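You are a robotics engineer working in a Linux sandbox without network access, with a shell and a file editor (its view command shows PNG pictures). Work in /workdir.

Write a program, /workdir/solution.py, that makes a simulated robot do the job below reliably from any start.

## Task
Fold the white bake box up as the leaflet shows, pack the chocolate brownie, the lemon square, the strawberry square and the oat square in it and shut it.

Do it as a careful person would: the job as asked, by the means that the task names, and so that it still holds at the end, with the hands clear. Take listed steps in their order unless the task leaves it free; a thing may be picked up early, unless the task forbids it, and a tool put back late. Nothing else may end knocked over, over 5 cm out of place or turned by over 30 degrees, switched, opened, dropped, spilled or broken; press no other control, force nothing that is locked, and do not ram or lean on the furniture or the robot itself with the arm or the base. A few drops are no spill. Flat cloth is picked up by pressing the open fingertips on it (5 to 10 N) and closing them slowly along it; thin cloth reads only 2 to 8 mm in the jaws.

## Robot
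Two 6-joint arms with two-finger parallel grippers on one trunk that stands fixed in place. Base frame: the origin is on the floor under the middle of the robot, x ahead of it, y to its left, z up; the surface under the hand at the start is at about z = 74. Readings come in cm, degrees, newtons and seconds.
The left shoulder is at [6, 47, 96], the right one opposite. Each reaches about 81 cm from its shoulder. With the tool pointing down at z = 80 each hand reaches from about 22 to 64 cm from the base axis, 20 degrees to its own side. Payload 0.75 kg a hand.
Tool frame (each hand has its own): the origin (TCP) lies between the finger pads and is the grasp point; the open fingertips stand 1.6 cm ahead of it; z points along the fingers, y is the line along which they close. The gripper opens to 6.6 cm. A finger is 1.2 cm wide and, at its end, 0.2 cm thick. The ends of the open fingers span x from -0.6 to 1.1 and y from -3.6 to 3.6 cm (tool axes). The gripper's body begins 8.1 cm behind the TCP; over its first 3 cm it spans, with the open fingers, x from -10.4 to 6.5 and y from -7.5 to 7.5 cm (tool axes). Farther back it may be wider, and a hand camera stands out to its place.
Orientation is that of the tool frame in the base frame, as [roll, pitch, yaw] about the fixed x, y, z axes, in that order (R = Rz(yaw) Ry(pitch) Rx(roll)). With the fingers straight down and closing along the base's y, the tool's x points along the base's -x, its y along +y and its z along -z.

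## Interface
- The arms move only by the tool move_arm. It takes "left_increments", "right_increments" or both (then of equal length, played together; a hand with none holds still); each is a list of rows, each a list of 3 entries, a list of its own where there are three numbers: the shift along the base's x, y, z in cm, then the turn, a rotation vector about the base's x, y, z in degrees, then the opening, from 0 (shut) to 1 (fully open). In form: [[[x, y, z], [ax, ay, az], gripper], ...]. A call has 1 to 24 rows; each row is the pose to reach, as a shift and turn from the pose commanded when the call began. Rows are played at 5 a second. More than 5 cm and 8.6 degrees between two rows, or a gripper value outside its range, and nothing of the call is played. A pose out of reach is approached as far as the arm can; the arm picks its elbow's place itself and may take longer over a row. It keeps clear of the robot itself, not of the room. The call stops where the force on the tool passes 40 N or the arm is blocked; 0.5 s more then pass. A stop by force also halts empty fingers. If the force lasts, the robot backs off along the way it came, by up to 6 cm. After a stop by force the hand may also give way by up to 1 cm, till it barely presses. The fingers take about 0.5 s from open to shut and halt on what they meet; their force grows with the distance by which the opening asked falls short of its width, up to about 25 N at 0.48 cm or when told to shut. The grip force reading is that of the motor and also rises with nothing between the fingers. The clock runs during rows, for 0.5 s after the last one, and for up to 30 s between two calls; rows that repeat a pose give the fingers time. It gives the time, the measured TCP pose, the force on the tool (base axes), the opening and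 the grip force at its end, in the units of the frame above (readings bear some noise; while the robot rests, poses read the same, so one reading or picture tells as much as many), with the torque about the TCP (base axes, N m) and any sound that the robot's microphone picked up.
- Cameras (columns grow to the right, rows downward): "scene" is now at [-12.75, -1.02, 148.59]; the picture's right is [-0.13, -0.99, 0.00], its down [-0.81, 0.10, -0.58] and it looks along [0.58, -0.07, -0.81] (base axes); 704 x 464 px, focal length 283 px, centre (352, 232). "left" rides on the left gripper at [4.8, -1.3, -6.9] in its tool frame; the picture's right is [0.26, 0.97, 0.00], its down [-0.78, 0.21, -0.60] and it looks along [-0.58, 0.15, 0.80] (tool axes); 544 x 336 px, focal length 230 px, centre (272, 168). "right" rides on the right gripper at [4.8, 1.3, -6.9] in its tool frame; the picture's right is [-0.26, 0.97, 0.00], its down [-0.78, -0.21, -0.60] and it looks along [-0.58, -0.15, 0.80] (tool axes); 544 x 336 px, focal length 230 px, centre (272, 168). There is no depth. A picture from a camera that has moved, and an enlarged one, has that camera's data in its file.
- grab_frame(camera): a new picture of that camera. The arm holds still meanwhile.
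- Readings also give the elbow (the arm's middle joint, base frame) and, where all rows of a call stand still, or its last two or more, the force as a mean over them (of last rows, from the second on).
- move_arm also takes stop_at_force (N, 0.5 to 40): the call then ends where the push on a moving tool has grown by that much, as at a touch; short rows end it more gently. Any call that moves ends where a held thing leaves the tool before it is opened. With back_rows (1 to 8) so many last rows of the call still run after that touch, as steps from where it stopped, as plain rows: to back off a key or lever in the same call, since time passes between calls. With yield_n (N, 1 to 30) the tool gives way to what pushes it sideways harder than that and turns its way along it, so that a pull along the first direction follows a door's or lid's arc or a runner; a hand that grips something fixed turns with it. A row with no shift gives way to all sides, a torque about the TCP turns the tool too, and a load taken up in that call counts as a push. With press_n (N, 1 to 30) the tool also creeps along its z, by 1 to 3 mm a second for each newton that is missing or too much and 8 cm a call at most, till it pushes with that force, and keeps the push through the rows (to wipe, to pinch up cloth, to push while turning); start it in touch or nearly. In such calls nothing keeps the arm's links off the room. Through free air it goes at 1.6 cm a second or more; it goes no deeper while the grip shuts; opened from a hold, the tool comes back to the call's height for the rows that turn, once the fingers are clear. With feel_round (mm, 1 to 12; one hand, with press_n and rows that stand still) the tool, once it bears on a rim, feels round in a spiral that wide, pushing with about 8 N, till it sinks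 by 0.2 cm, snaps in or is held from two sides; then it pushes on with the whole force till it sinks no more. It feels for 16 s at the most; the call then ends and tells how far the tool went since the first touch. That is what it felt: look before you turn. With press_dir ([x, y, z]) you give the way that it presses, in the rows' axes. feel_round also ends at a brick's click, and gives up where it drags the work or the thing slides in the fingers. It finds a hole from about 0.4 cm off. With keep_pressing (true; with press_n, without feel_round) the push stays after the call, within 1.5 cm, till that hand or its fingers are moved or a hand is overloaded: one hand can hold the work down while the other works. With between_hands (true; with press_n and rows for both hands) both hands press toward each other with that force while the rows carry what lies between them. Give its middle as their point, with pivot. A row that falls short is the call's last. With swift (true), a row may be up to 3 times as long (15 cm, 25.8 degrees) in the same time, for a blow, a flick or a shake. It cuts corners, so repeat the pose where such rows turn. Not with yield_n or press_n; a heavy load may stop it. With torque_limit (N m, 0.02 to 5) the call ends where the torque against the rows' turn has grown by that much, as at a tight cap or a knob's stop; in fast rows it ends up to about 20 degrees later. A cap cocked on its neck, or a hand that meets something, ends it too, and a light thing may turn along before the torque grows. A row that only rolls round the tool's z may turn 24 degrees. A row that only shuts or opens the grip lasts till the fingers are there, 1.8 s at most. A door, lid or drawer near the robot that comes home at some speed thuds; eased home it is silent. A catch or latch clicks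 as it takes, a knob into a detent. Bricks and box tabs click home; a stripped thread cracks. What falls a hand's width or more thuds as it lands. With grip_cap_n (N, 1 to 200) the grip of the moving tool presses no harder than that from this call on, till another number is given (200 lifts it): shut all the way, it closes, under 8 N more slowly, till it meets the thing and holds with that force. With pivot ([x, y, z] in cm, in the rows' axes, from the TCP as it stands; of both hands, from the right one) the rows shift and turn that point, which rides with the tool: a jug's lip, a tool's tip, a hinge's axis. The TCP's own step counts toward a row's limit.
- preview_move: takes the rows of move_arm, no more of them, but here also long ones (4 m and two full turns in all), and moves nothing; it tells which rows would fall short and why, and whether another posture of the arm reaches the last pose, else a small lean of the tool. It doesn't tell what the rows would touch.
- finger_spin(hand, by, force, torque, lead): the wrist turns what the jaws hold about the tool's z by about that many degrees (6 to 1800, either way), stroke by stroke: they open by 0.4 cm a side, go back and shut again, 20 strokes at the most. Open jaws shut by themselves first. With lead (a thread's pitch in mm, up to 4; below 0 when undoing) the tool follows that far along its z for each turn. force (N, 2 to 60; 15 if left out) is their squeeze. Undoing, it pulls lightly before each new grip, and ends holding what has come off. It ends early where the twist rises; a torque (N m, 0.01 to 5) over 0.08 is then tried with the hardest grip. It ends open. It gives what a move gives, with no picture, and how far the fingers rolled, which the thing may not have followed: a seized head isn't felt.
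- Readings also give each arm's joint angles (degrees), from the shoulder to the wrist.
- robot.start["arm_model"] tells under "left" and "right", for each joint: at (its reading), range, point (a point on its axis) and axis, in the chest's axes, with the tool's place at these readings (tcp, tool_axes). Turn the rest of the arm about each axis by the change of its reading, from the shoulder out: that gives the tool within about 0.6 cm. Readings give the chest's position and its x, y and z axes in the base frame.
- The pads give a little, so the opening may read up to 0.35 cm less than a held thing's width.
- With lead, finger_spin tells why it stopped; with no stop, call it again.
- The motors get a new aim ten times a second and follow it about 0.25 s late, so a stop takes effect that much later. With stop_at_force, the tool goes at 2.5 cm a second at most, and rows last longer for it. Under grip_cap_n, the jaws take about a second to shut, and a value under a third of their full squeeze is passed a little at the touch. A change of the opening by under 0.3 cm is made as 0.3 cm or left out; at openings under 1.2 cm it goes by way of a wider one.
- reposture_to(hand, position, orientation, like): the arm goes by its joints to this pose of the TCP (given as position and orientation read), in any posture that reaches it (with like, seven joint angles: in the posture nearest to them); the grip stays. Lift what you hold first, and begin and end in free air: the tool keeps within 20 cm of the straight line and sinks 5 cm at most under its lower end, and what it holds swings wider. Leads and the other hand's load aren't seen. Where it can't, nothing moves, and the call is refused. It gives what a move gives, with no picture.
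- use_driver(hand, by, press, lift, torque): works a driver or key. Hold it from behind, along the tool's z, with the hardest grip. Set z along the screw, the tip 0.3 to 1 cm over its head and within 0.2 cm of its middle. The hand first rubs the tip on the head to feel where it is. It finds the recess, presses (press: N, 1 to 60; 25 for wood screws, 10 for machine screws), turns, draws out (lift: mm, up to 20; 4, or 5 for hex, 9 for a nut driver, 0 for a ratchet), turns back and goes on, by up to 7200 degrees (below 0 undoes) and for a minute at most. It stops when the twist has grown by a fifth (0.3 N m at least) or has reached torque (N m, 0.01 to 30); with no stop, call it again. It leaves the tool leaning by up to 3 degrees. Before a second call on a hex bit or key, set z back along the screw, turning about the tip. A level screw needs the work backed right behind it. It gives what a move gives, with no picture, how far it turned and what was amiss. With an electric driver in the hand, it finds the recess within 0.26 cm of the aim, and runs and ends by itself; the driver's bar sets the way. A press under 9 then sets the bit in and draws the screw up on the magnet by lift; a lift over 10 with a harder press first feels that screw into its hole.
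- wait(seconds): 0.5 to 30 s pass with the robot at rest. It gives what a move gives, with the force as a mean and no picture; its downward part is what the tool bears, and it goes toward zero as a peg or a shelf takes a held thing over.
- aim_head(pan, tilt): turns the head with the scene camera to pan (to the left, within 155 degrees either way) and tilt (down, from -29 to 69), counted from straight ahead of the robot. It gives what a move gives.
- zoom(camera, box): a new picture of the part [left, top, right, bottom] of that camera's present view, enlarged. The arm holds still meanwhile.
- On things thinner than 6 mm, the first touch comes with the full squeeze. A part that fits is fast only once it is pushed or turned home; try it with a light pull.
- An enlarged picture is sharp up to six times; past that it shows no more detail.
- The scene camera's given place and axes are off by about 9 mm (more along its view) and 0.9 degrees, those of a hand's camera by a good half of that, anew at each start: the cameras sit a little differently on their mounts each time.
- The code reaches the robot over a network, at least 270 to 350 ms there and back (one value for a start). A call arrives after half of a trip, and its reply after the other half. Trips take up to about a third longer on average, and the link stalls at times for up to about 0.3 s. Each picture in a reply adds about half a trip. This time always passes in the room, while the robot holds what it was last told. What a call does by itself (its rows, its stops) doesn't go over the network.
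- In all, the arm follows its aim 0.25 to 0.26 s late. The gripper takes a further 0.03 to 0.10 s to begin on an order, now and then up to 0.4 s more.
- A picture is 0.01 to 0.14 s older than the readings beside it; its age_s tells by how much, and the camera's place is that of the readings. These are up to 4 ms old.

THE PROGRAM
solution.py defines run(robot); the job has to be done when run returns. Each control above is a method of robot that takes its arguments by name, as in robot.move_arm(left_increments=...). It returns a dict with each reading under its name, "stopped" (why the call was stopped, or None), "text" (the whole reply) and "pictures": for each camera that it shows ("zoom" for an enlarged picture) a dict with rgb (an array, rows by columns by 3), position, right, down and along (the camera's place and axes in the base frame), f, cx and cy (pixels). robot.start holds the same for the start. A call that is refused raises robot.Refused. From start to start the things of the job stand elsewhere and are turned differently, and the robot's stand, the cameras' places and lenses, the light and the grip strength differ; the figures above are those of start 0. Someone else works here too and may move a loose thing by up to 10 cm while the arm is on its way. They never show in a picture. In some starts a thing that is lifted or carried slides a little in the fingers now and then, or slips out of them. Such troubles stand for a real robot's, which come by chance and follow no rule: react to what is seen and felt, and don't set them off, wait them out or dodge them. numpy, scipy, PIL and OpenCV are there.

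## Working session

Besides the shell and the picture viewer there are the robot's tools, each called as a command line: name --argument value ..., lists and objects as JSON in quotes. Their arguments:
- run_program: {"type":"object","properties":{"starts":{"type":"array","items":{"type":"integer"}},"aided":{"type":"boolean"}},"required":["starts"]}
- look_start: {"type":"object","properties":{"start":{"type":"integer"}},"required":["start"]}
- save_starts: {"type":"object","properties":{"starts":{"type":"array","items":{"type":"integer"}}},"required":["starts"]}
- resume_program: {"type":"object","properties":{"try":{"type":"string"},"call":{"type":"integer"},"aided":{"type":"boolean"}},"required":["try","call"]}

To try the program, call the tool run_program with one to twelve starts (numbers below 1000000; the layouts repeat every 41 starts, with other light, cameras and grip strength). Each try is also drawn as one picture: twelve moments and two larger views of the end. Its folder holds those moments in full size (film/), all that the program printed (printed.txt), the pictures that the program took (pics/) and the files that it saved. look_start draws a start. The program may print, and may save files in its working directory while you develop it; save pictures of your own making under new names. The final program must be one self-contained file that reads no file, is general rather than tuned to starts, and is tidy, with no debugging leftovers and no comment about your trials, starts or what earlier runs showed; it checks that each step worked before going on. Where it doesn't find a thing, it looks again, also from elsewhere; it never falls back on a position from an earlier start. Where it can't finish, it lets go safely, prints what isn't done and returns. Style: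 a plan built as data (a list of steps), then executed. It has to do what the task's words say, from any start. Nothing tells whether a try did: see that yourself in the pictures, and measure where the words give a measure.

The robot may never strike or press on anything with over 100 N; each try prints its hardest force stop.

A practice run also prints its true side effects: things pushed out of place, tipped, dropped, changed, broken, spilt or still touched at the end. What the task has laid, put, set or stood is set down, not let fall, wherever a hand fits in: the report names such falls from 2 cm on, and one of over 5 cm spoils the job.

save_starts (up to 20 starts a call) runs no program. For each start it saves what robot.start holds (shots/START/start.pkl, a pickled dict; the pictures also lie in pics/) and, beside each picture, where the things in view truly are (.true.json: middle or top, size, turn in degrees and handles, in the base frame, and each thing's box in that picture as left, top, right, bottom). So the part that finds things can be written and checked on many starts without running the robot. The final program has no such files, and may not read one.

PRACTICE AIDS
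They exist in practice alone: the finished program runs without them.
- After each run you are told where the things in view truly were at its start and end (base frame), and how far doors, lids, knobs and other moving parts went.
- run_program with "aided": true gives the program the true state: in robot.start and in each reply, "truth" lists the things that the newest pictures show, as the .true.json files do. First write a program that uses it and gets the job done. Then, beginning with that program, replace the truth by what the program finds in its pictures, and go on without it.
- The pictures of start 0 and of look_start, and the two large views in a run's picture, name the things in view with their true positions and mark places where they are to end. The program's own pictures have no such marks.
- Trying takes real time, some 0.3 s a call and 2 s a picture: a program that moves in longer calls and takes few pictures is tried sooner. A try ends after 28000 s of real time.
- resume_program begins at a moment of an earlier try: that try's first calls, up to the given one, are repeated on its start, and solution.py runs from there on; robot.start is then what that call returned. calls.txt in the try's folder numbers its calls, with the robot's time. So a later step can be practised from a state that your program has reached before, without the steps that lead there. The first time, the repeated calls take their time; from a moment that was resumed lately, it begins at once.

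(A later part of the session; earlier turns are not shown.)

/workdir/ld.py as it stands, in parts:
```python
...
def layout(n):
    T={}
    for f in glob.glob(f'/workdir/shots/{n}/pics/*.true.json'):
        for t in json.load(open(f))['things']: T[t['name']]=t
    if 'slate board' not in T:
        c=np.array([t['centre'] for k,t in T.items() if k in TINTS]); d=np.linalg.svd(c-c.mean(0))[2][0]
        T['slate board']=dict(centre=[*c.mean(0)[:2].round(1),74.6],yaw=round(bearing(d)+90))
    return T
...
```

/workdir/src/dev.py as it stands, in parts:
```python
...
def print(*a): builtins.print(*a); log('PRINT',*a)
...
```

run_program --starts '[1,14,8,3,16,2,5,6]' --aided true

```text
start 1: the program ran to its end; ended at 2186 s after 906 calls; force stops 0; side effects: bake berry broken; picture: runs/098_start1/film.png
truly, at the start (base frame, cm): white bake box middle [36.7, 26.0, 74.1], turned -16.0 degrees; chocolate brownie middle [32.9, -25.0, 76.2], turned -16.0 degrees; white bake box inside top [36.7, 26.2, 74.3], turned -16.0 degrees; lemon square middle [34.9, -17.0, 76.2], turned -23.0 degrees; strawberry square middle [38.4, -9.6, 76.2], turned -17.0 degrees; oat square middle [40.3, -1.6, 76.2], turned -21.0 degrees; white bake box wall top middle [32.9, 12.6, 74.1], turned to -0.0 degrees (shut 90.0, open 0.0); white bake box front wall middle [33.7, 15.3, 74.1], turned to -0.0 degrees (shut 90.0, open 0.0); white bake box inner wall middle [32.2, 10.0, 74.1], turned to 0.0 degrees (shut 90.0, open 0.0); slate board middle [36.6, -13.3, 74.6], turned -19.0 degrees; white bake box left front ear middle [23.4, 18.1, 74.1], turned to -0.0 degrees (shut 90.0, open 0.0); white bake box right front ear middle [43.8, 12.3, 74.1], turned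 to -0.0 degrees (shut 90.0, open 0.0); white bake box left side middle [26.5, 28.9, 74.1], turned to 0.0 degrees (shut 90.0, open 0.0); white bake box right side middle [46.9, 23.2, 74.1], turned to 0.0 degrees (shut 90.0, open 0.0); white bake box back wall middle [39.7, 36.8, 74.1], turned to -0.0 degrees (shut 90.0, open 0.0); white bake box left back ear middle [29.5, 39.6, 74.1], turned to 0.0 degrees (shut 90.0, open 0.0)
truly, at the end (base frame, cm): white bake box middle [33.0, 13.5, 74.1], turned 4.0 degrees; chocolate brownie middle [36.4, 11.1, 75.3], turned -177.0 degrees; lemon square middle [30.1, 10.4, 75.3], turned 3.0 degrees; strawberry square middle [29.3, 16.7, 75.3], turned -177.0 degrees; oat square middle [36.0, 16.9, 75.3], turned 93.0 degrees; cutlery cup middle [42.7, -73.0, 79.0], turned -90.0 degrees
truly, parts that move: white bake box wall top turns from 90 (shut) to 0 (open) degrees: -0 at the start, -0.2 to 81.7 on the way, 80 at the end; white bake box front wall turns from 90 (shut) to 0 (open) degrees: -0 at the start, -2.7 to 93.3 on the way, 89.5 at the end; white bake box inner wall turns from 90 (shut) to 0 (open) degrees: 0 at the start, 0 to 148.7 on the way, 99 at the end; white bake box left front ear turns from 90 (shut) to 0 (open) degrees: -0 at the start, -9.4 to 157.1 on the way, 89.6 at the end; white bake box right front ear turns from 90 (shut) to 0 (open) degrees: -0 at the start, -16.2 to 156.8 on the way, 89.6 at the end; white bake box left side turns from 90 (shut) to 0 (open) degrees: 0 at the start, 0 to 140.7 on the way, 89.4 at the end; white bake box right side turns from 90 (shut) to 0 (open) degrees: 0 at the start, 0 to 144.1 on the way, 89.4 at the end; white bake box back wall turns from 90 (shut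) to 0 (open) degrees: -0 at the start, -1.9 to 90.5 on the way, 87.5 at the end
The box is folded, packed and shut.

start 14: the program ran to its end; ended at 2801 s after 1123 calls; force stops 0; side effects: none; picture: runs/098_start14/film.png
truly, at the start (base frame, cm): white bake box middle [45.2, 21.5, 74.1], turned -3.0 degrees; chocolate brownie middle [48.9, -17.6, 76.2], turned 53.0 degrees; white bake box inside top [45.2, 21.7, 74.3], turned -3.0 degrees; lemon square middle [42.1, -12.9, 76.2], turned 46.0 degrees; strawberry square middle [36.3, -7.1, 76.2], turned 52.0 degrees; oat square middle [29.5, -2.4, 76.2], turned 48.0 degrees; slate board middle [39.2, -10.0, 74.6], turned 50.0 degrees; white bake box left front ear middle [34.0, 10.9, 74.1], turned to -0.0 degrees (shut 90.0, open 0.0); white bake box left side middle [34.6, 22.1, 74.1], turned to 0.0 degrees (shut 90.0, open 0.0); white bake box inner wall middle [44.3, 4.9, 74.1], turned to 0.0 degrees (shut 90.0, open 0.0); white bake box front wall middle [44.6, 10.4, 74.1], turned to -0.0 degrees (shut 90.0, open 0.0); white bake box wall top middle [44.4, 7.6, 74.1], turned to -0.0 degrees (shut 90.0, open 0.0); white bake box left back ear middle [35.2, 33.1, 74.1], turned to 0.0 degrees (shut 90.0, open 0.0); white bake box right front ear middle [55.2, 9.7, 74.1], turned to -0.0 degrees (shut 90.0, open 0.0); white bake box back wall middle [45.8, 32.6, 74.1], turned to -0.0 degrees (shut 90.0, open 0.0); white bake box right side middle [55.8, 21.0, 74.1], turned to 0.0 degrees (shut 90.0, open 0.0)
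truly, at the end (base frame, cm): white bake box middle [33.5, 14.1, 74.1], turned 0.0 degrees; oat square middle [36.6, 11.6, 75.3], turned 90.0 degrees; cutlery cup middle [42.7, -63.0, 79.0], turned -90.0 degrees; white bake box left back ear middle [28.1, 22.2, 76.6], turned to 93.0 degrees (shut 90.0, open 0.0)
truly, parts that move: white bake box left front ear turns from 90 (shut) to 0 (open) degrees: -0 at the start, -10.5 to 159 on the way, 89.6 at the end; white bake box left side turns from 90 (shut) to 0 (open) degrees: 0 at the start, 0 to 141.3 on the way, 89.1 at the end; white bake box inner wall turns from 90 (shut) to 0 (open) degrees: 0 at the start, 0 to 148.1 on the way, 99.1 at the end; white bake box front wall turns from 90 (shut) to 0 (open) degrees: -0 at the start, -2 to 101 on the way, 89.5 at the end; white bake box wall top turns from 90 (shut) to 0 (open) degrees: -0 at the start, -0.2 to 82.1 on the way, 79.9 at the end; white bake box left back ear turns from 90 (shut) to 0 (open) degrees: 0 at the start, -10.8 to 172 on the way, 93 at the end; white bake box right front ear turns from 90 (shut) to 0 (open) degrees: -0 at the start, -13.6 to 156.3 on the way, 89.6 at the end; white bake box back wall turns from 90 (shut) to 0 (open) degrees: -0 at the start, -1.6 to 90.5 on the way, 88.9 at the end
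crease the left side: a move ended early (out of reach)
Stopped at 'press the lid home': its tries are used up. Not done: press the lid home.

start 8: the program ran to its end; ended at 2234 s after 916 calls; force stops 2, the hardest at 47 N; side effects: none; picture: runs/098_start8/film.png
truly, at the start (base frame, cm): white bake box middle [40.4, 20.9, 74.1], turned -14.0 degrees; chocolate brownie middle [62.3, -30.2, 76.2], turned 37.0 degrees; white bake box inside top [40.4, 21.1, 74.3], turned -14.0 degrees; lemon square middle [57.0, -23.9, 76.2], turned 30.0 degrees; strawberry square middle [53.0, -16.6, 76.2], turned 36.0 degrees; oat square middle [47.8, -10.3, 76.2], turned 32.0 degrees; white bake box front wall middle [37.8, 10.1, 74.1], turned to -0.0 degrees (shut 90.0, open 0.0); white bake box wall top middle [37.1, 7.4, 74.1], turned to -0.0 degrees (shut 90.0, open 0.0); white bake box left front ear middle [27.4, 12.5, 74.1], turned to -0.0 degrees (shut 90.0, open 0.0); white bake box inner wall middle [36.5, 4.7, 74.1], turned to 0.0 degrees (shut 90.0, open 0.0); white bake box left side middle [30.1, 23.4, 74.1], turned to 0.0 degrees (shut 90.0, open 0.0); white bake box right front ear middle [48.1, 7.5, 74.1], turned to -0.0 degrees (shut 90.0, open 0.0); slate board middle [55.0, -20.2, 74.6], turned 34.0 degrees; white bake box right side middle [50.7, 18.4, 74.1], turned to 0.0 degrees (shut 90.0, open 0.0); white bake box back wall middle [43.0, 31.7, 74.1], turned to -0.0 degrees (shut 90.0, open 0.0); white bake box left back ear middle [32.7, 34.2, 74.1], turned to 0.0 degrees (shut 90.0, open 0.0)
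truly, at the end (base frame, cm): white bake box middle [32.9, 2.7, 74.1], turned 1.0 degrees; white bake box inside top [32.9, 2.9, 74.3], turned 1.0 degrees; cutlery cup middle [47.7, -78.0, 79.0], turned -90.0 degrees
truly, parts that move: white bake box front wall turns from 90 (shut) to 0 (open) degrees: -0 at the start, -2 to 92.1 on the way, 89.4 at the end; white bake box wall top turns from 90 (shut) to 0 (open) degrees: -0 at the start, -0.2 to 90.4 on the way, 89.7 at the end; white bake box left front ear turns from 90 (shut) to 0 (open) degrees: -0 at the start, -15.9 to 150.5 on the way, 89.6 at the end; white bake box inner wall turns from 90 (shut) to 0 (open) degrees: 0 at the start, 0 to 148.7 on the way, 89.5 at the end; white bake box left side turns from 90 (shut) to 0 (open) degrees: 0 at the start, 0 to 143.6 on the way, 89.3 at the end; white bake box right front ear turns from 90 (shut) to 0 (open) degrees: -0 at the start, -14 to 162.6 on the way, 89.6 at the end; white bake box right side turns from 90 (shut) to 0 (open) degrees: 0 at the start, 0 to 143.3 on the way, 89.3 at the end; white bake box back wall turns from 90 (shut) to 0 (open) degrees: -0 at the start, -2.1 to 90.5 on the way, 87.4 at the end
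The box is folded, packed and shut.

start 3: the program ran to its end; ended at 2343 s after 973 calls; force stops 0; side effects: none; picture: runs/098_start3/film.png
truly, at the start (base frame, cm): white bake box middle [47.7, 26.5, 74.1], turned -16.0 degrees; chocolate brownie middle [39.0, -22.4, 76.2], turned -13.0 degrees; white bake box inside top [47.7, 26.6, 74.3], turned -16.0 degrees; lemon square middle [40.5, -14.3, 76.2], turned -20.0 degrees; strawberry square middle [43.6, -6.6, 76.2], turned -14.0 degrees; oat square middle [45.2, 1.4, 76.2], turned -18.0 degrees; slate board middle [42.1, -10.5, 74.6], turned -16.0 degrees; white bake box left front ear middle [34.4, 18.5, 74.1], turned to -0.0 degrees (shut 90.0, open 0.0); white bake box inner wall middle [43.1, 10.4, 74.1], turned to 0.0 degrees (shut 90.0, open 0.0); white bake box wall top middle [43.9, 13.1, 74.1], turned to -0.0 degrees (shut 90.0, open 0.0); white bake box front wall middle [44.7, 15.7, 74.1], turned to -0.0 degrees (shut 90.0, open 0.0); white bake box left side middle [37.5, 29.4, 74.1], turned to 0.0 degrees (shut 90.0, open 0.0); white bake box right front ear middle [54.8, 12.7, 74.1], turned to -0.0 degrees (shut 90.0, open 0.0); white bake box left back ear middle [40.5, 40.0, 74.1], turned to 0.0 degrees (shut 90.0, open 0.0); white bake box right side middle [57.9, 23.6, 74.1], turned to 0.0 degrees (shut 90.0, open 0.0); white bake box back wall middle [50.7, 37.2, 74.1], turned to -0.0 degrees (shut 90.0, open 0.0)
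truly, at the end (base frame, cm): white bake box middle [39.9, 17.0, 74.1], turned 1.0 degrees; chocolate brownie middle [43.3, 14.3, 75.3], turned -88.0 degrees; lemon square middle [36.8, 14.2, 75.3], turned 92.0 degrees; oat square middle [36.5, 20.6, 75.3], turned -179.0 degrees; white bake box left back ear middle [34.3, 25.3, 76.6], turned to 89.4 degrees (shut 90.0, open 0.0); cutlery cup middle [57.7, -68.0, 79.0], turned -90.0 degrees; white bake box back wall middle [39.7, 25.8, 76.6], turned to 87.4 degrees (shut 90.0, open 0.0)
truly, parts that move: white bake box left front ear turns from 90 (shut) to 0 (open) degrees: -0 at the start, -11.6 to 159.7 on the way, 89.6 at the end; white bake box inner wall turns from 90 (shut) to 0 (open) degrees: 0 at the start, 0 to 147.2 on the way, 91.7 at the end; white bake box wall top turns from 90 (shut) to 0 (open) degrees: -0 at the start, -10.5 to 88.2 on the way, 87.5 at the end; white bake box front wall turns from 90 (shut) to 0 (open) degrees: -0 at the start, -2.2 to 94.6 on the way, 89.4 at the end; white bake box left side turns from 90 (shut) to 0 (open) degrees: 0 at the start, 0 to 141.8 on the way, 89.1 at the end; white bake box right front ear turns from 90 (shut) to 0 (open) degrees: -0 at the start, -14.7 to 158 on the way, 89.6 at the end; white bake box left back ear turns from 90 (shut) to 0 (open) degrees: 0 at the start, -11.9 to 172 on the way, 89.4 at the end; white bake box right side turns from 90 (shut) to 0 (open) degrees: 0 at the start, 0 to 143.7 on the way, 89 at the end
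The box is folded, packed and shut.

start 16: the program ran to its end; ended at 2877 s after 1206 calls; force stops 0; side effects: strawberry square was let fall 4 cm into its place; picture: runs/098_start16/film.png
truly, at the start (base frame, cm): white bake box middle [27.0, 19.4, 74.1], turned 11.0 degrees; chocolate brownie middle [54.6, -2.3, 76.2], turned 117.0 degrees; white bake box inside top [27.0, 19.6, 74.3], turned 11.0 degrees; lemon square middle [47.4, -6.3, 76.2], turned 110.0 degrees; strawberry square middle [39.6, -8.8, 76.2], turned 116.0 degrees; oat square middle [32.4, -12.8, 76.2], turned 112.0 degrees; slate board middle [43.5, -7.5, 74.6], turned 114.0 degrees; white bake box right side middle [37.5, 21.4, 74.1], turned to 0.0 degrees (shut 90.0, open 0.0); white bake box front wall middle [29.1, 8.5, 74.1], turned to -0.0 degrees (shut 90.0, open 0.0); white bake box right front ear middle [39.6, 10.4, 74.1], turned to -0.0 degrees (shut 90.0, open 0.0); white bake box wall top middle [29.6, 5.8, 74.1], turned to -0.0 degrees (shut 90.0, open 0.0); white bake box inner wall middle [30.2, 3.1, 74.1], turned to -0.0 degrees (shut 90.0, open 0.0); white bake box back wall middle [24.9, 30.4, 74.1], turned to -0.0 degrees (shut 90.0, open 0.0); white bake box right back ear middle [35.4, 32.3, 74.1], turned to 0.0 degrees (shut 90.0, open 0.0); white bake box lid middle [23.0, 40.8, 74.1], turned to 0.0 degrees (shut 90.0, open 0.0); white bake box right lid wing middle [32.3, 42.9, 74.1], turned to 0.0 degrees (shut 90.0, open 0.0)
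truly, at the end (base frame, cm): white bake box middle [28.2, 16.4, 74.1], turned 13.0 degrees; chocolate brownie middle [31.7, 14.1, 75.3], turned -168.0 degrees; white bake box inside top [28.1, 16.6, 74.3], turned 13.0 degrees; lemon square middle [26.4, 12.9, 75.3], turned -77.0 degrees; strawberry square middle [36.5, 5.3, 75.0], turned 179.0 degrees; oat square middle [32.4, -12.8, 76.2], turned 112.0 degrees; white bake box lid flap middle [24.8, 31.4, 94.1], turned to 55.4 degrees (shut 90.0, open 0.0); white bake box lid middle [24.9, 30.8, 84.7], turned to 44.3 degrees (shut 90.0, open 0.0); white bake box right lid wing middle [32.7, 30.7, 85.4], turned to 94.3 degrees (shut 90.0, open 0.0); cutlery cup middle [42.7, -73.0, 79.0], turned -90.0 degrees; white bake box left lid wing middle [18.0, 27.4, 85.4], turned to 94.7 degrees (shut 90.0, open 0.0); white bake box back wall middle [25.8, 26.9, 75.5], turned to 31.9 degrees (shut 90.0, open 0.0); white bake box right back ear middle [31.7, 25.6, 76.7], turned to 91.4 degrees (shut 90.0, open 0.0); white bake box left back ear middle [21.0, 23.3, 76.7], turned to 90.6 degrees (shut 90.0, open 0.0)
truly, parts that move: white bake box right side turns from 90 (shut) to 0 (open) degrees: 0 at the start, 0 to 144 on the way, 88.8 at the end; white bake box front wall turns from 90 (shut) to 0 (open) degrees: -0 at the start, -4 to 94.6 on the way, 89.5 at the end; white bake box right front ear turns from 90 (shut) to 0 (open) degrees: -0 at the start, -15.8 to 159.4 on the way, 89.6 at the end; white bake box wall top turns from 90 (shut) to 0 (open) degrees: -0 at the start, -0.2 to 82.4 on the way, 81.1 at the end; white bake box inner wall turns from 90 (shut) to 0 (open) degrees: -0 at the start, -0.1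 to 149.3 on the way, 98 at the end; white bake box back wall turns from 90 (shut) to 0 (open) degrees: -0 at the start, -1.6 to 32.8 on the way, 31.9 at the end; white bake box right back ear turns from 90 (shut) to 0 (open) degrees: 0 at the start, -16 to 171.2 on the way, 91.4 at the end; white bake box lid turns from 90 (shut) to 0 (open) degrees: 0 at the start, -0.6 to 89.5 on the way, 44.3 at the end
stand the left side up: a move ended early (out of reach)
stand the left side up: a move ended early (out of reach)
stand the left side up: a move ended early (out of reach)
stand the left side up: a move ended early (out of reach)
pack the cakes: a move ended early (out of reach)
pack the cakes: the box has been moved
Stopped at 'pack the cakes': the box was not found. Not done: pack the cakes; shut the lid; press the lid home.

start 2: the program ran to its end; ended at 1667 s after 673 calls; force stops 1, the hardest at 45 N; side effects: none; picture: runs/098_start2/film.png
truly, at the start (base frame, cm): white bake box middle [32.4, 10.6, 74.1], turned -3.0 degrees; chocolate brownie middle [63.6, -16.7, 76.2], turned 133.0 degrees; white bake box inside top [32.4, 10.8, 74.3], turned -3.0 degrees; lemon square middle [57.8, -22.5, 76.2], turned 126.0 degrees; strawberry square middle [51.0, -27.1, 76.2], turned 132.0 degrees; oat square middle [45.1, -33.0, 76.2], turned 128.0 degrees; white bake box front wall middle [31.8, -0.5, 74.1], turned to -0.0 degrees (shut 90.0, open 0.0); white bake box wall top middle [31.6, -3.3, 74.1], turned to -0.0 degrees (shut 90.0, open 0.0); white bake box right front ear middle [42.4, -1.2, 74.1], turned to -0.0 degrees (shut 90.0, open 0.0); white bake box right side middle [43.0, 10.0, 74.1], turned to 0.0 degrees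 (shut 90.0, open 0.0); white bake box inner wall middle [31.5, -6.0, 74.1], turned to 0.0 degrees (shut 90.0, open 0.0); white bake box left front ear middle [21.2, -0.1, 74.1], turned to -0.0 degrees (shut 90.0, open 0.0); white bake box left side middle [21.8, 11.2, 74.1], turned to 0.0 degrees (shut 90.0, open 0.0); white bake box back wall middle [33.0, 21.7, 74.1], turned to -0.0 degrees (shut 90.0, open 0.0); white bake box right back ear middle [43.6, 21.1, 74.1], turned to 0.0 degrees (shut 90.0, open 0.0); white bake box left back ear middle [22.4, 22.2, 74.1], turned to 0.0 degrees (shut 90.0, open 0.0)
truly, at the end (base frame, cm): white bake box middle [37.8, 25.5, 74.2], turned -2.0 degrees; chocolate brownie middle [63.6, -16.7, 76.2], turned 133.0 degrees; white bake box inside top [37.9, 25.6, 74.3], turned -2.0 degrees; lemon square middle [57.8, -22.5, 76.2], turned 126.0 degrees; strawberry square middle [51.0, -27.1, 76.2], turned 132.0 degrees; oat square middle [45.1, -33.0, 76.2], turned 128.0 degrees; white bake box left lid wing middle [28.9, 47.8, 74.2], turned to 0.1 degrees (shut 90.0, open 0.0); white bake box lid flap middle [38.7, 57.3, 74.2], turned to 0.0 degrees (shut 90.0, open 0.0); white bake box lid middle [38.5, 47.2, 74.1], turned to 0.0 degrees (shut 90.0, open 0.0); white bake box left back ear middle [32.2, 33.9, 77.1], turned to 90.0 degrees (shut 90.0, open 0.0); white bake box back wall middle [38.2, 36.6, 74.2], turned to -0.0 degrees (shut 90.0, open 0.0); white bake box right lid wing middle [48.1, 47.2, 74.2], turned to 0.1 degrees (shut 90.0, open 0.0); white bake box right back ear middle [44.0, 33.6, 77.1], turned to 89.9 degrees (shut 90.0, open 0.0); white bake box left side middle [29.2, 25.7, 76.6], turned to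 78.8 degrees (shut 90.0, open 0.0)
truly, parts that move: white bake box front wall turns from 90 (shut) to 0 (open) degrees: -0 at the start, -2.2 to 1.3 on the way, 0 at the end; white bake box wall top turns from 90 (shut) to 0 (open) degrees: -0 at the start, -0.3 to 12.1 on the way, 1.5 at the end; white bake box right front ear turns from 90 (shut) to 0 (open) degrees: -0 at the start, -15.5 to 156.9 on the way, 80.6 at the end; white bake box right side turns from 90 (shut) to 0 (open) degrees: 0 at the start, 0 to 143.9 on the way, 78.4 at the end; white bake box inner wall turns from 90 (shut) to 0 (open) degrees: 0 at the start, -0.4 to 152.9 on the way, 89.9 at the end; white bake box left front ear turns from 90 (shut) to 0 (open) degrees: -0 at the start, -13.8 to 159 on the way, 82.7 at the end; white bake box left side turns from 90 (shut) to 0 (open) degrees: 0 at the start, 0 to 142.8 on the way, 78.8 at the end; white bake box back wall turns from 90 (shut) to 0 (open) degrees: -0 at the start, -1.8 to 0.5 on the way, -0 at the end
Stopped at 'crease the inner wall': its tries are used up. Not done: crease the inner wall; raise the front wall; square the right side; square the left side; roll the inner wall into its slots; turn the left lid wing in; turn the right lid wing in; turn the lid flap in; crease the lid; raise the back wall; pack the cakes; shut the lid; press the lid home.

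start 5: the program ran to its end; ended at 2306 s after 955 calls; force stops 0; side effects: none; picture: runs/098_start5/film.png
truly, at the start (base frame, cm): white bake box middle [32.4, 6.6, 74.1], turned -9.0 degrees; chocolate brownie middle [30.7, -40.8, 76.2], turned -74.0 degrees; white bake box inside top [32.4, 6.8, 74.3], turned -9.0 degrees; lemon square middle [38.5, -38.1, 76.2], turned -81.0 degrees; strawberry square middle [46.6, -37.0, 76.2], turned -75.0 degrees; oat square middle [54.4, -34.3, 76.2], turned -79.0 degrees; white bake box front wall middle [30.6, -4.4, 74.1], turned to -0.0 degrees (shut 90.0, open 0.0); white bake box wall top middle [30.2, -7.1, 74.1], turned to -0.0 degrees (shut 90.0, open 0.0); white bake box inner wall middle [29.8, -9.8, 74.1], turned to 0.0 degrees (shut 90.0, open 0.0); white bake box left side middle [21.9, 8.3, 74.1], turned to 0.0 degrees (shut 90.0, open 0.0); white bake box right front ear middle [41.1, -6.2, 74.1], turned to -0.0 degrees (shut 90.0, open 0.0); white bake box right side middle [42.9, 5.0, 74.1], turned to 0.0 degrees (shut 90.0, open 0.0); white bake box back wall middle [34.1, 17.6, 74.1], turned to -0.0 degrees (shut 90.0, open 0.0); white bake box left back ear middle [23.6, 19.2, 74.1], turned to 0.0 degrees (shut 90.0, open 0.0); slate board middle [42.5, -37.5, 74.6], turned -77.0 degrees; white bake box right back ear middle [44.6, 15.9, 74.1], turned to 0.0 degrees (shut 90.0, open 0.0)
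truly, at the end (base frame, cm): white bake box middle [32.2, 2.8, 74.1], turned 4.0 degrees; slate board middle [42.5, -37.5, 74.6], turned -77.0 degrees
truly, parts that move: white bake box front wall turns from 90 (shut) to 0 (open) degrees: -0 at the start, -2.8 to 96.5 on the way, 89.4 at the end; white bake box wall top turns from 90 (shut) to 0 (open) degrees: -0 at the start, -0.2 to 84.2 on the way, 83.7 at the end; white bake box inner wall turns from 90 (shut) to 0 (open) degrees: 0 at the start, 0 to 144.6 on the way, 95.4 at the end; white bake box left side turns from 90 (shut) to 0 (open) degrees: 0 at the start, 0 to 143.2 on the way, 89.6 at the end; white bake box right front ear turns from 90 (shut) to 0 (open) degrees: -0 at the start, -13.5 to 160.9 on the way, 89.6 at the end; white bake box right side turns from 90 (shut) to 0 (open) degrees: 0 at the start, 0 to 143 on the way, 89.6 at the end; white bake box back wall turns from 90 (shut) to 0 (open) degrees: -0 at the start, -1.5 to 90.6 on the way, 87.4 at the end; white bake box left back ear turns from 90 (shut) to 0 (open) degrees: 0 at the start, -14.7 to 172 on the way, 90.4 at the end
The box is folded, packed and shut.

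start 6: the program ran to its end; ended at 2341 s after 947 calls; force stops 1, the hardest at 44 N; side effects: none; picture: runs/098_start6/film.png
truly, at the start (base frame, cm): white bake box middle [33.6, -3.8, 74.1], turned 24.0 degrees; chocolate brownie middle [29.0, -31.8, 76.2], turned -80.0 degrees; white bake box inside top [33.6, -3.6, 74.3], turned 24.0 degrees; lemon square middle [37.0, -30.1, 76.2], turned -87.0 degrees; strawberry square middle [45.3, -29.9, 76.2], turned -81.0 degrees; oat square middle [53.3, -28.2, 76.2], turned -85.0 degrees; white bake box left side middle [23.9, -8.1, 74.1], turned to -0.0 degrees (shut 90.0, open 0.0); white bake box back wall middle [29.1, 6.4, 74.1], turned to -0.0 degrees (shut 90.0, open 0.0); white bake box right side middle [43.3, 0.6, 74.1], turned to 0.0 degrees (shut 90.0, open 0.0); white bake box front wall middle [38.2, -13.9, 74.1], turned to -0.0 degrees (shut 90.0, open 0.0); white bake box left front ear middle [28.5, -18.4, 74.1], turned to -0.0 degrees (shut 90.0, open 0.0); white bake box right back ear middle [38.8, 10.7, 74.1], turned to 0.0 degrees (shut 90.0, open 0.0); white bake box wall top middle [39.3, -16.5, 74.1], turned to -0.0 degrees (shut 90.0, open 0.0); slate board middle [41.1, -30.0, 74.6], turned -83.0 degrees; white bake box lid middle [24.8, 16.1, 74.1], turned to -0.0 degrees (shut 90.0, open 0.0); white bake box inner wall middle [40.4, -19.0, 74.1], turned to 0.0 degrees (shut 90.0, open 0.0)
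truly, at the end (base frame, cm): white bake box middle [33.3, -7.6, 74.1], turned 3.0 degrees; chocolate brownie middle [29.0, -31.8, 76.2], turned -80.0 degrees; white bake box inside top [33.2, -7.5, 74.3], turned 3.0 degrees; lemon square middle [37.0, -30.1, 76.2], turned -87.0 degrees; strawberry square middle [45.3, -29.9, 76.2], turned -81.0 degrees; oat square middle [53.3, -28.2, 76.2], turned -85.0 degrees; slate board middle [41.1, -30.0, 74.6], turned -83.0 degrees; white bake box lid flap middle [32.2, 16.4, 88.7], turned to 58.5 degrees (shut 90.0, open 0.0)
truly, parts that move: white bake box left side turns from 90 (shut) to 0 (open) degrees: -0 at the start, -0 to 139.3 on the way, 88.8 at the end; white bake box back wall turns from 90 (shut) to 0 (open) degrees: -0 at the start, -1.7 to 17.7 on the way, 7.6 at the end; white bake box right side turns from 90 (shut) to 0 (open) degrees: 0 at the start, 0 to 144 on the way, 88.8 at the end; white bake box front wall turns from 90 (shut) to 0 (open) degrees: -0 at the start, -2.3 to 91.4 on the way, 89.5 at the end; white bake box left front ear turns from 90 (shut) to 0 (open) degrees: -0 at the start, -6.7 to 161.6 on the way, 89.6 at the end; white bake box right back ear turns from 90 (shut) to 0 (open) degrees: 0 at the start, -16.2 to 172 on the way, 90.6 at the end; white bake box wall top turns from 90 (shut) to 0 (open) degrees: -0 at the start, -0.3 to 80.9 on the way, 79.5 at the end; white bake box lid turns from 90 (shut) to 0 (open) degrees: -0 at the start, -0.5 to 89.6 on the way, 39.8 at the end
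Stopped at 'raise the back wall': the box was not found. Not done: raise the back wall; pack the cakes; shut the lid; press the lid home.
```

```bash
cd /workdir
awk '/== 20/,/== 21/' runs/098_start1/detail.txt | grep -v 'travel\|^see' | cut -c1-200 | grep 'take_cake\|lay_cake\|carry\|cakes\|PRINT\|!!' | sed 's/ box [-0-9.,]*//'
```

```text
# == 20 pack the cakes call 740 t1945
747 take_cake R -1.0,-40.0,4.4 e 0.0,-0.2,0.2 w6.60 g0 F1,0,1 
750 take_cake R -1.2,-39.9,1.6 e -0.2,-0.2,-0.3 w6.60 g0 F1,0,2 
752 take_cake R -0.9,-39.8,1.8 e 0.1,-0.0,-0.1 w5.71 g0 F-1,0,-3 
753 take_cake R -0.8,-39.7,1.9 e 0.2,0.1,0.1 w4.42 g2 F3,2,-0 
754 take_cake R -0.8,-39.7,3.3 e 0.2,0.1,-0.1 w4.42 g2 F1,1,-4 
756 carry R 3.1,-2.5,7.3 e -0.0,0.1,0.0 w4.42 g2 F-6,-8,-0 
758 lay_cake R 2.9,-2.8,3.1 e -0.2,-0.2,-0.4 w4.42 g2 F-3,-6,1 
762 lay_cake R 3.1,-2.6,1.2 e 0.0,0.0,0.0 w4.42 g3 F0,1,1 
763 lay_cake R 3.0,-2.7,0.8 e -0.1,-0.1,-0.4 w5.52 g0 F2,2,2 
764 lay_cake R 3.1,-12.7,7.6 e -0.0,-0.0,-0.4 w5.52 g0 F4,5,-2 
#   cakes cho 3.0,-2.7,2 f0.66 (0.5,0.3) lem 34.3,-17.4,66 f0.88 (0.6,0.4) str 37.6,-9.9,72 f0.75 (0.8,0.3) oat 39.8,-2.0,68 f0.80 (0.5,0.4) slate [ 36.  -13.5 160. ] edge 17.0
777 take_cake R 1.2,-31.6,4.3 e -0.1,-0.1,0.1 w6.60 g0 F-0,1,2 
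780 take_cake R 1.1,-31.6,1.5 e -0.2,-0.2,-0.2 w6.60 g0 F0,1,2 
782 take_cake R 1.4,-31.4,1.8 e 0.0,0.0,0.0 w5.71 g0 F-1,-1,-2 
783 take_cake R 1.4,-31.2,1.9 e 0.1,0.2,0.1 w4.42 g2 F1,-0,1 
784 take_cake R 1.4,-31.4,3.1 e 0.0,0.1,-0.2 w4.42 g2 F-0,0,-3 
785 carry R -3.2,-2.7,7.0 e -0.1,0.0,-0.2 w4.42 g2 F-4,-7,-0 
787 lay_cake R -3.3,-2.9,3.3 e -0.2,-0.1,-0.2 w4.42 g2 F1,1,2 
791 lay_cake R -3.3,-2.9,1.1 e -0.1,-0.1,-0.1 w4.42 g2 F-3,-3,3 
793 lay_cake R -3.1,-2.8,0.9 e 0.0,-0.0,-0.3 w5.52 g0 F-0,-1,1 
794 lay_cake R -3.0,-12.8,7.7 e 0.1,-0.1,-0.3 w5.52 g0 F2,6,-2 
#   cakes cho 3.3,-2.7,2 f0.57 (0.2,0.3) lem -3.2,-3.0,2 f0.81 (0.5,0.3) str 37.6,-9.9,72 f0.74 (0.8,0.3) oat 39.8,-2.0,68 f0.81 (0.5,0.4) slate [ 36.  -13.5 160. ] edge 17.0
807 take_cake L 4.8,-24.4,4.3 e -0.0,-0.0,-0.1 w6.58 g0 F0,-1,1 
809 take_cake L 4.7,-24.3,1.6 e -0.2,0.1,-0.4 w6.58 g0 F-1,6,2 
812 take_cake L 4.8,-24.5,2.0 e -0.1,-0.1,-0.0 w5.83 g0 F1,-1,-2 
813 take_cake L 4.8,-24.5,2.1 e -0.0,-0.1,0.2 w4.25 g18 F1,-3,-2 
  !! 814 stopped in row 1 (left hand): the held thing left the tool; the commanded pose is now the measured one
817 take_cake L 4.7,-24.2,2.8 e -0.1,0.1,-0.7 w4.30 g1 F2,-5,-2 
819 carry L -3.7,3.3,7.2 e -0.2,-0.0,-0.2 w4.30 g1 F2,-3,-3 
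822 lay_cake L -3.5,3.3,3.4 e 0.0,-0.1,-0.3 w4.30 g1 F-0,-1,1 
825 lay_cake L -3.7,3.4,1.2 e -0.2,0.1,-0.2 w4.32 g1 F-4,3,3 
828 lay_cake L -3.5,3.2,1.5 e -0.0,-0.1,0.1 w5.50 g0 F3,-3,-2 
829 lay_cake L -3.6,1.4,7.8 e -0.1,0.1,-0.4 w5.50 g0 F-3,3,1 
#   cakes cho 3.3,-2.7,2 f0.56 (0.2,0.4) lem -3.2,-3.0,2 f0.82 (0.5,0.3) str -3.4,3.4,4 f0.50 (0.2,0.2) oat 39.8,-2.0,68 f0.80 (0.5,0.4) slate [ 36.  -13.5 160. ] edge 17.0
844 take_cake L 6.9,-16.4,3.5 e -0.2,0.0,-0.6 w6.60 g0 F-1,2,1 
848 take_cake L 7.1,-16.2,1.2 e -0.0,0.3,-0.4 w6.60 g0 F-2,4,3 
852 take_cake L 7.1,-16.8,2.0 e -0.1,-0.3,0.3 w5.71 g0 F-1,1,-1 
853 take_cake L 7.2,-16.8,2.1 e 0.0,-0.3,0.4 w4.42 g2 F1,-2,0 
854 take_cake L 7.1,-16.6,3.1 e -0.1,-0.1,-0.1 w4.42 g2 F-0,-1,-3 
856 carry L 3.0,3.3,7.5 e -0.1,-0.1,0.1 w4.42 g2 F3,-4,-1 
858 lay_cake L 3.1,3.3,3.6 e -0.0,0.0,-0.0 w4.42 g2 F1,0,1 
859 lay_cake L 3.1,3.4,1.5 e -0.1,0.1,0.1 w4.44 g3 F-2,-1,4 
860 lay_cake L 3.0,3.4,1.2 e -0.1,0.1,-0.1 w5.52 g0 F-0,1,1 
861 lay_cake L 3.0,1.3,7.9 e -0.1,-0.0,-0.3 w5.52 g0 F-2,4,1 
#   cakes cho 3.3,-2.6,2 f0.55 (0.2,0.3) lem -3.2,-3.0,2 f0.82 (0.5,0.3) str -3.4,3.4,4 f0.50 (0.2,0.2) oat 3.1,3.0,2 f0.68 (0.3,0.4) slate [ 36.  -13.5 160. ] edge 17.0
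```

```bash
cd /workdir; cat runs/090_start12/log.txt | cut -c1-160 | tail -30; python3 - <<'EOF'
from ld import *
print({k:v for k,v in layout(1)['strawberry square'].items()})
EOF
grep -h "take_cake.*w4\.[0-9]* g" runs/098*/detail.txt | awk '{print $3,$7,$8}' | sort | uniq -c
```

```text
TRY 103.5 -31 -0.4
[ 65.76 -16.44  75.6 ] f0.55 [ 65.42 -16.5   75.9 ] f0.73 [ 65.18 -16.54  76.2 ] f0.70 [ 64.84 -16.58  76.5 ] f0.51
5.7 5.78 0.1 1.5258805253930916
5.0 5.08 0.0 1.5046796469375892
4.65 4.6 1.0 1.5560727434456254
4.3 4.33 0.7 1.5430509805204053
3.95 4.02 1.9 1.5432561230570343
TRY 283.5 26 -0.4
[ 65.44 -16.4   75.6 ] f0.73 [ 65.48 -16.56  75.9 ] f0.75 [ 65.44 -16.6   76.2 ] f0.75 [ 65.44 -16.68  76.5 ] f0.68
5.7 5.7 0.0 1.534654726489265
5.0 4.99 0.1 1.534294722721853
4.65 4.62 0.5 1.5643785876873437
4.3 4.21 1.3 1.4835689149768427
3.95 3.98 1.1 1.4433262829066962
TRY 103.5 -31 0
[ 65.8  -16.26  75.6 ] f0.40 [ 65.64 -16.2   75.9 ] f0.43 [ 64.66 -16.28  76.2 ] f0.35 [ 64.92 -16.18  76.5 ] f0.41
5.7 5.87 0.1 2.104423468616929
5.0 5.04 0.1 2.086305023587485
4.65 4.63 0.0 2.066435839938393
4.3 4.26 0.1 2.0570590620025513
3.95 3.94 0.9 2.059184252098177
TRY 103.5 -31 0.3
[ 65.94 -15.62  75.6 ] f0.42 [ 65.62 -15.6   75.9 ] f0.41 [ 65.42 -15.6   76.2 ] f0.39 [ 64.92 -15.6   76.5 ] f0.39
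5.7 5.87 0.0 2.64641665488503
5.0 5.16 0.3 2.7750837719308663
4.65 4.56 0.1 2.86377645285539
4.3 4.26 0.3 2.8730533725943985
3.95 3.79 1.2 3.410505758913331
== stop 20 call 953
end call 953 t120
{'name': 'strawberry square', 'centre': [38.4, -9.6, 76.2], 'size': [5.0, 5.0, 2.0], 'yaw': -17.0, 'tilt': 0, 'foot_top_z': [75.2, 77.2], 'box': [30, 3, 95, 71]}
      1 L w4.25 g18
      1 L w4.30 g1
      1 L w4.30 g2
      1 L w4.32 g0
      1 L w4.35 g2
      1 L w4.38 g2
      2 L w4.38 g3
      1 L w4.38 g8
      2 L w4.41 g2
      2 L w4.41 g3
      4 L w4.42 g2
      1 L w4.58 g1
      1 L w4.58 g2
      1 L w4.67 g2
      1 R w4.23 g4
      1 R w4.26 g4
      1 R w4.32 g2
      1 R w4.35 g2
      3 R w4.37 g3
      1 R w4.37 g4
      1 R w4.38 g2
      1 R w4.38 g3
      5 R w4.41 g2
      4 R w4.41 g3
      4 R w4.42 g2
      2 R w4.44 g2
      1 R w4.44 g3
      1 R w4.46 g2
      1 R w4.46 g3
      2 R w4.50 g2
```

```bash
cd /workdir && ls runs/098_start1/pics | awk -F_ '$1>=803 && $1<=842' | grep png | tr '\n' ' '; sed -n '/^ *8[01][0-9] /p' runs/098_start1/calls.txt | sed -n '8,20p' | tr '\n' ';'; echo; grep -h -B2 -A3 "take_cake L.*w4.38 g8" runs/098*/detail.txt | cut -c1-120; grep -c "held thing" runs/098*/detail.txt; for r in runs/098*; do awk '/== 20/,/== 21/' $r/detail.txt | grep -B1 "held thing" | cut -c1-100; done
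```

```text
803_zoom.png 809_right.png 812_right.png 820_zoom.png 830_zoom.png 832_scene.png 833_zoom.png 834_zoom.png 835_zoom.png 836_zoom.png 839_right.png 842_right.png 807 1976.1 s move_arm;808 1976.4 s grab_frame;809 1978.5 s move_arm;810 1979.8 s move_arm;811 1981.0 s move_arm;812 1982.3 s move_arm;813 1985.2 s move_arm;814 1986.2 s move_arm;815 1987.3 s reposture_to;816 1988.3 s reposture_to;817 1989.8 s move_arm;818 1995.5 s move_arm;819 1999.2 s move_arm;
780 take_cake L 5.1,-16.5,1.6 e 0.0,0.0,-0.2 w6.57 g0 F2,-1,1 box -0.6,-0.0,0.3 
781 take_cake L 5.1,-16.3,1.5 e -0.0,0.2,-0.3 w5.61 g0 F-4,6,2 box -0.6,-0.0,0.3 
782 take_cake L 5.2,-16.4,1.5 e 0.1,0.1,-0.3 w4.38 g8 F-2,-0,6 box -0.6,-0.0,0.3 
  !! 783 stopped in row 1 (left hand): the held thing left the tool; the commanded pose is now the measured one
786 take_cake L 5.1,-16.3,2.9 e 0.1,0.3,-0.4 w4.35 g2 F-1,1,-3 box -0.6,-0.0,0.3 
788 carry L -3.4,3.5,6.6 e -0.1,0.2,-0.2 w4.38 g1 F3,-3,-2 box -0.6,-0.0,0.3 
runs/098_start1/detail.txt:1
runs/098_start14/detail.txt:4
runs/098_start16/detail.txt:1
runs/098_start2/detail.txt:0
runs/098_start3/detail.txt:6
runs/098_start5/detail.txt:1
runs/098_start6/detail.txt:3
runs/098_start8/detail.txt:2
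813 take_cake L 4.8,-24.5,2.1 e -0.0,-0.1,0.2 w4.25 g18 F1,-3,-2 box 0.3,0.4,0.4 
  !! 814 stopped in row 1 (left hand): the held thing left the tool; the commanded pose is now the m
885 take_cake R 13.9,-33.7,1.6 e -0.1,-0.1,-0.2 w5.66 g0 F-2,-1,0 box -0.7,0.4,0.3 
  !! 886 stopped in row 5 (right hand): the held thing left the tool; the commanded pose is now the 
--
912 take_cake L 8.5,-29.0,2.2 e 0.2,-0.2,0.1 w5.70 g0 F-0,1,1 box -0.6,0.3,0.6 
  !! 913 stopped in row 5 (left hand): the held thing left the tool; the commanded pose is now the m
--
969 take_cake L -4.2,-17.3,1.3 e -0.3,0.1,-0.4 w5.60 g0 F0,-1,1 box -0.6,0.3,0.6 
  !! 970 stopped in row 5 (left hand): the held thing left the tool; the commanded pose is now the m
1167 take_cake L 6.8,-16.5,1.5 e -0.1,0.5,-0.4 w4.58 g2 F-3,8,4 box 0.3,0.1,-0.1 
  !! 1168 stopped in row 3 (left hand): the held thing left the tool; the commanded pose is now the 
750 take_cake L 3.2,-25.0,2.0 e -0.2,-0.3,-0.0 w5.67 g0 F-1,2,1 box -0.6,-0.1,0.2 
  !! 751 stopped in row 5 (left hand): the held thing left the tool; the commanded pose is now the m
--
782 take_cake L 5.2,-16.4,1.5 e 0.1,0.1,-0.3 w4.38 g8 F-2,-0,6 box -0.6,-0.0,0.3 
  !! 783 stopped in row 1 (left hand): the held thing left the tool; the commanded pose is now the m
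--
882 take_cake R -0.4,-32.2,1.7 e -0.1,-0.3,-0.0 w5.70 g0 F1,1,1 box -0.5,-0.1,0.4 
  !! 883 stopped in row 5 (right hand): the held thing left the tool; the commanded pose is now the 
  !! 884 stopped (right hand): the held thing left the tool; the commanded pose is now the measured 
--
918 take_cake L 5.0,-16.8,2.1 e 0.1,-0.2,0.3 w5.70 g0 F-1,3,-2 box -0.5,-0.1,0.4 
  !! 919 stopped in row 5 (left hand): the held thing left the tool; the commanded pose is now the m
```

```bash
cd /workdir && grep -n "CAKE_GRIP" runs/089_start12/solution.py runs/088_start18/solution.py | cut -c1-220; tail -25 runs/090_start12/solution.py | cut -c1-200; for r in runs/087_start4 runs/088_start18 runs/088_start0 runs/089_start3 runs/089_start8 runs/089_start12; do echo $r $(awk '/== 20/,/== 21/' $r/detail.txt | grep "take_cake\|held thing" | awk '$1=="!!"{printf "LEFT ";next} {w=substr($7,2)+0; if(w<5.3)printf "%s%s/%s ",$3,$7,$8}'); done
```

```text
runs/089_start12/solution.py:1948:CAKE_GRIP, SNUG, LOOSE = 4.0, CAKE_WIDTH - 1.0, CAKE_WIDTH + 0.5
runs/089_start12/solution.py:2058:    bench.move(hand, pose.but(gap=SNUG), hold=4, grip_cap_n=CAKE_GRIP)
runs/088_start18/solution.py:1907:CAKE_GRIP, SNUG, LOOSE = 4.0, CAKE_WIDTH - 1.0, CAKE_WIDTH + 0.5
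runs/088_start18/solution.py:2017:    bench.move(hand, pose.but(gap=SNUG), hold=4, grip_cap_n=CAKE_GRIP)
    try: _run(robot)
    except SystemExit: save(DEV['B'],'%02d'%DEV['k']); log('== stop',DEV['k'],'call',DEV['B'].rig.robot.n)
    except Exception:
        log('CRASH',' | '.join(l.strip()[-100:] for l in traceback.format_exc().split('\n') if 'File' in l or not l.startswith(' '))[-600:])
        if MOCK: raise
    log('end call',DEV['B'].rig.robot.n,'t%d'%(time.time()-DEV['t']))
RESUME=None; STOP=99
RESUME=('089_start12',20); STOP=21
def experiment(B,_):
    B.holding=None
    for a in B.arms.values(): a.read(B.rig.robot.start); a.anchor(6.6)
    for h in SIDE: B.rig.settle(h)
    B.check_with_cakes(); cake=B.cakes['oat square']; hand='right'; arm=B.arms[hand]
    for closing,lean,dz in ((103.5,-31,-.4),(283.5,26,-.4),(103.5,-31,0),(103.5,-31,.3)):
        log('TRY',closing,lean,dz)
        pose=cake_grip(cake.middle,closing,lean); B.travel(hand,pose.shifted(UP*4).backed(3),9)
        shot=B.rig.shot(hand); fits=[fit_cake(B.sight,shot,B.white[hand],cake.middle+UP*z,1.5) for z in (-.6,-.3,0,.3)]
        log(*['%s f%.2f'%(c.middle,c.fit) for c in fits]); seen=fits[2]
        pose=cake_grip(seen.middle,closing+(seen.yaw-closing+45)%90-45,lean).shifted(UP*dz)
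        B.move(hand,pose.shifted(UP*2.4),hold=2); B.home_in(hand); B.move(hand,pose,step=1.2,hold=2); B.home_in(hand,.25); B.rig.shot(hand)
        for gap in (5.7,5.0,4.65,4.3,3.95):
            B.move(hand,pose.but(gap=gap),hold=3,grip_cap_n=4); log(gap,arm.width,arm.grip,arm.now().tip[2]-TABLE)
        B.rig.shot(hand); B.move(hand,pose,hold=3); B.move(hand,pose.shifted(UP*5))
    raise SystemExit
pack_cake=experiment
runs/087_start4 Rw4.32/g4 Rw4.32/g4 Lw4.28/g5 Lw4.24/g5 Rw4.44/g3 Rw4.44/g3 Rw4.08/g0 Rw4.44/g3 Rw4.44/g2 Rw4.44/g3 Rw4.44/g3
runs/088_start18 Lw4.29/g3 Lw4.32/g3 Rw4.35/g2 Rw4.35/g3 Rw4.35/g3 Rw4.35/g3 Rw4.32/g3 Rw4.32/g3
runs/088_start0 Rw4.45/g2 Rw4.45/g2 Rw4.40/g3 Rw4.37/g3 Rw4.37/g2 Rw4.37/g3 Lw4.34/g3 Lw4.34/g2
runs/089_start3 Lw4.59/g3 Lw4.44/g2 Lw4.38/g3 Lw4.38/g3 Lw4.53/g2 Lw4.50/g2 Rw4.35/g3 Rw4.38/g2 Lw4.44/g3 Lw4.44/g2 Rw4.41/g2 Rw4.41/g3 Lw4.35/g3 Lw4.35/g3
runs/089_start8 Rw4.38/g3 Rw4.38/g3
runs/089_start12 Rw4.35/g3 Rw4.20/g4 Rw4.29/g3 Rw4.29/g2 Rw4.30/g3 Rw4.30/g3 Rw4.06/g6 Rw4.11/g1 Rw3.94/g24 LEFT Rw4.00/g1 LEFT Rw4.00/g1
```

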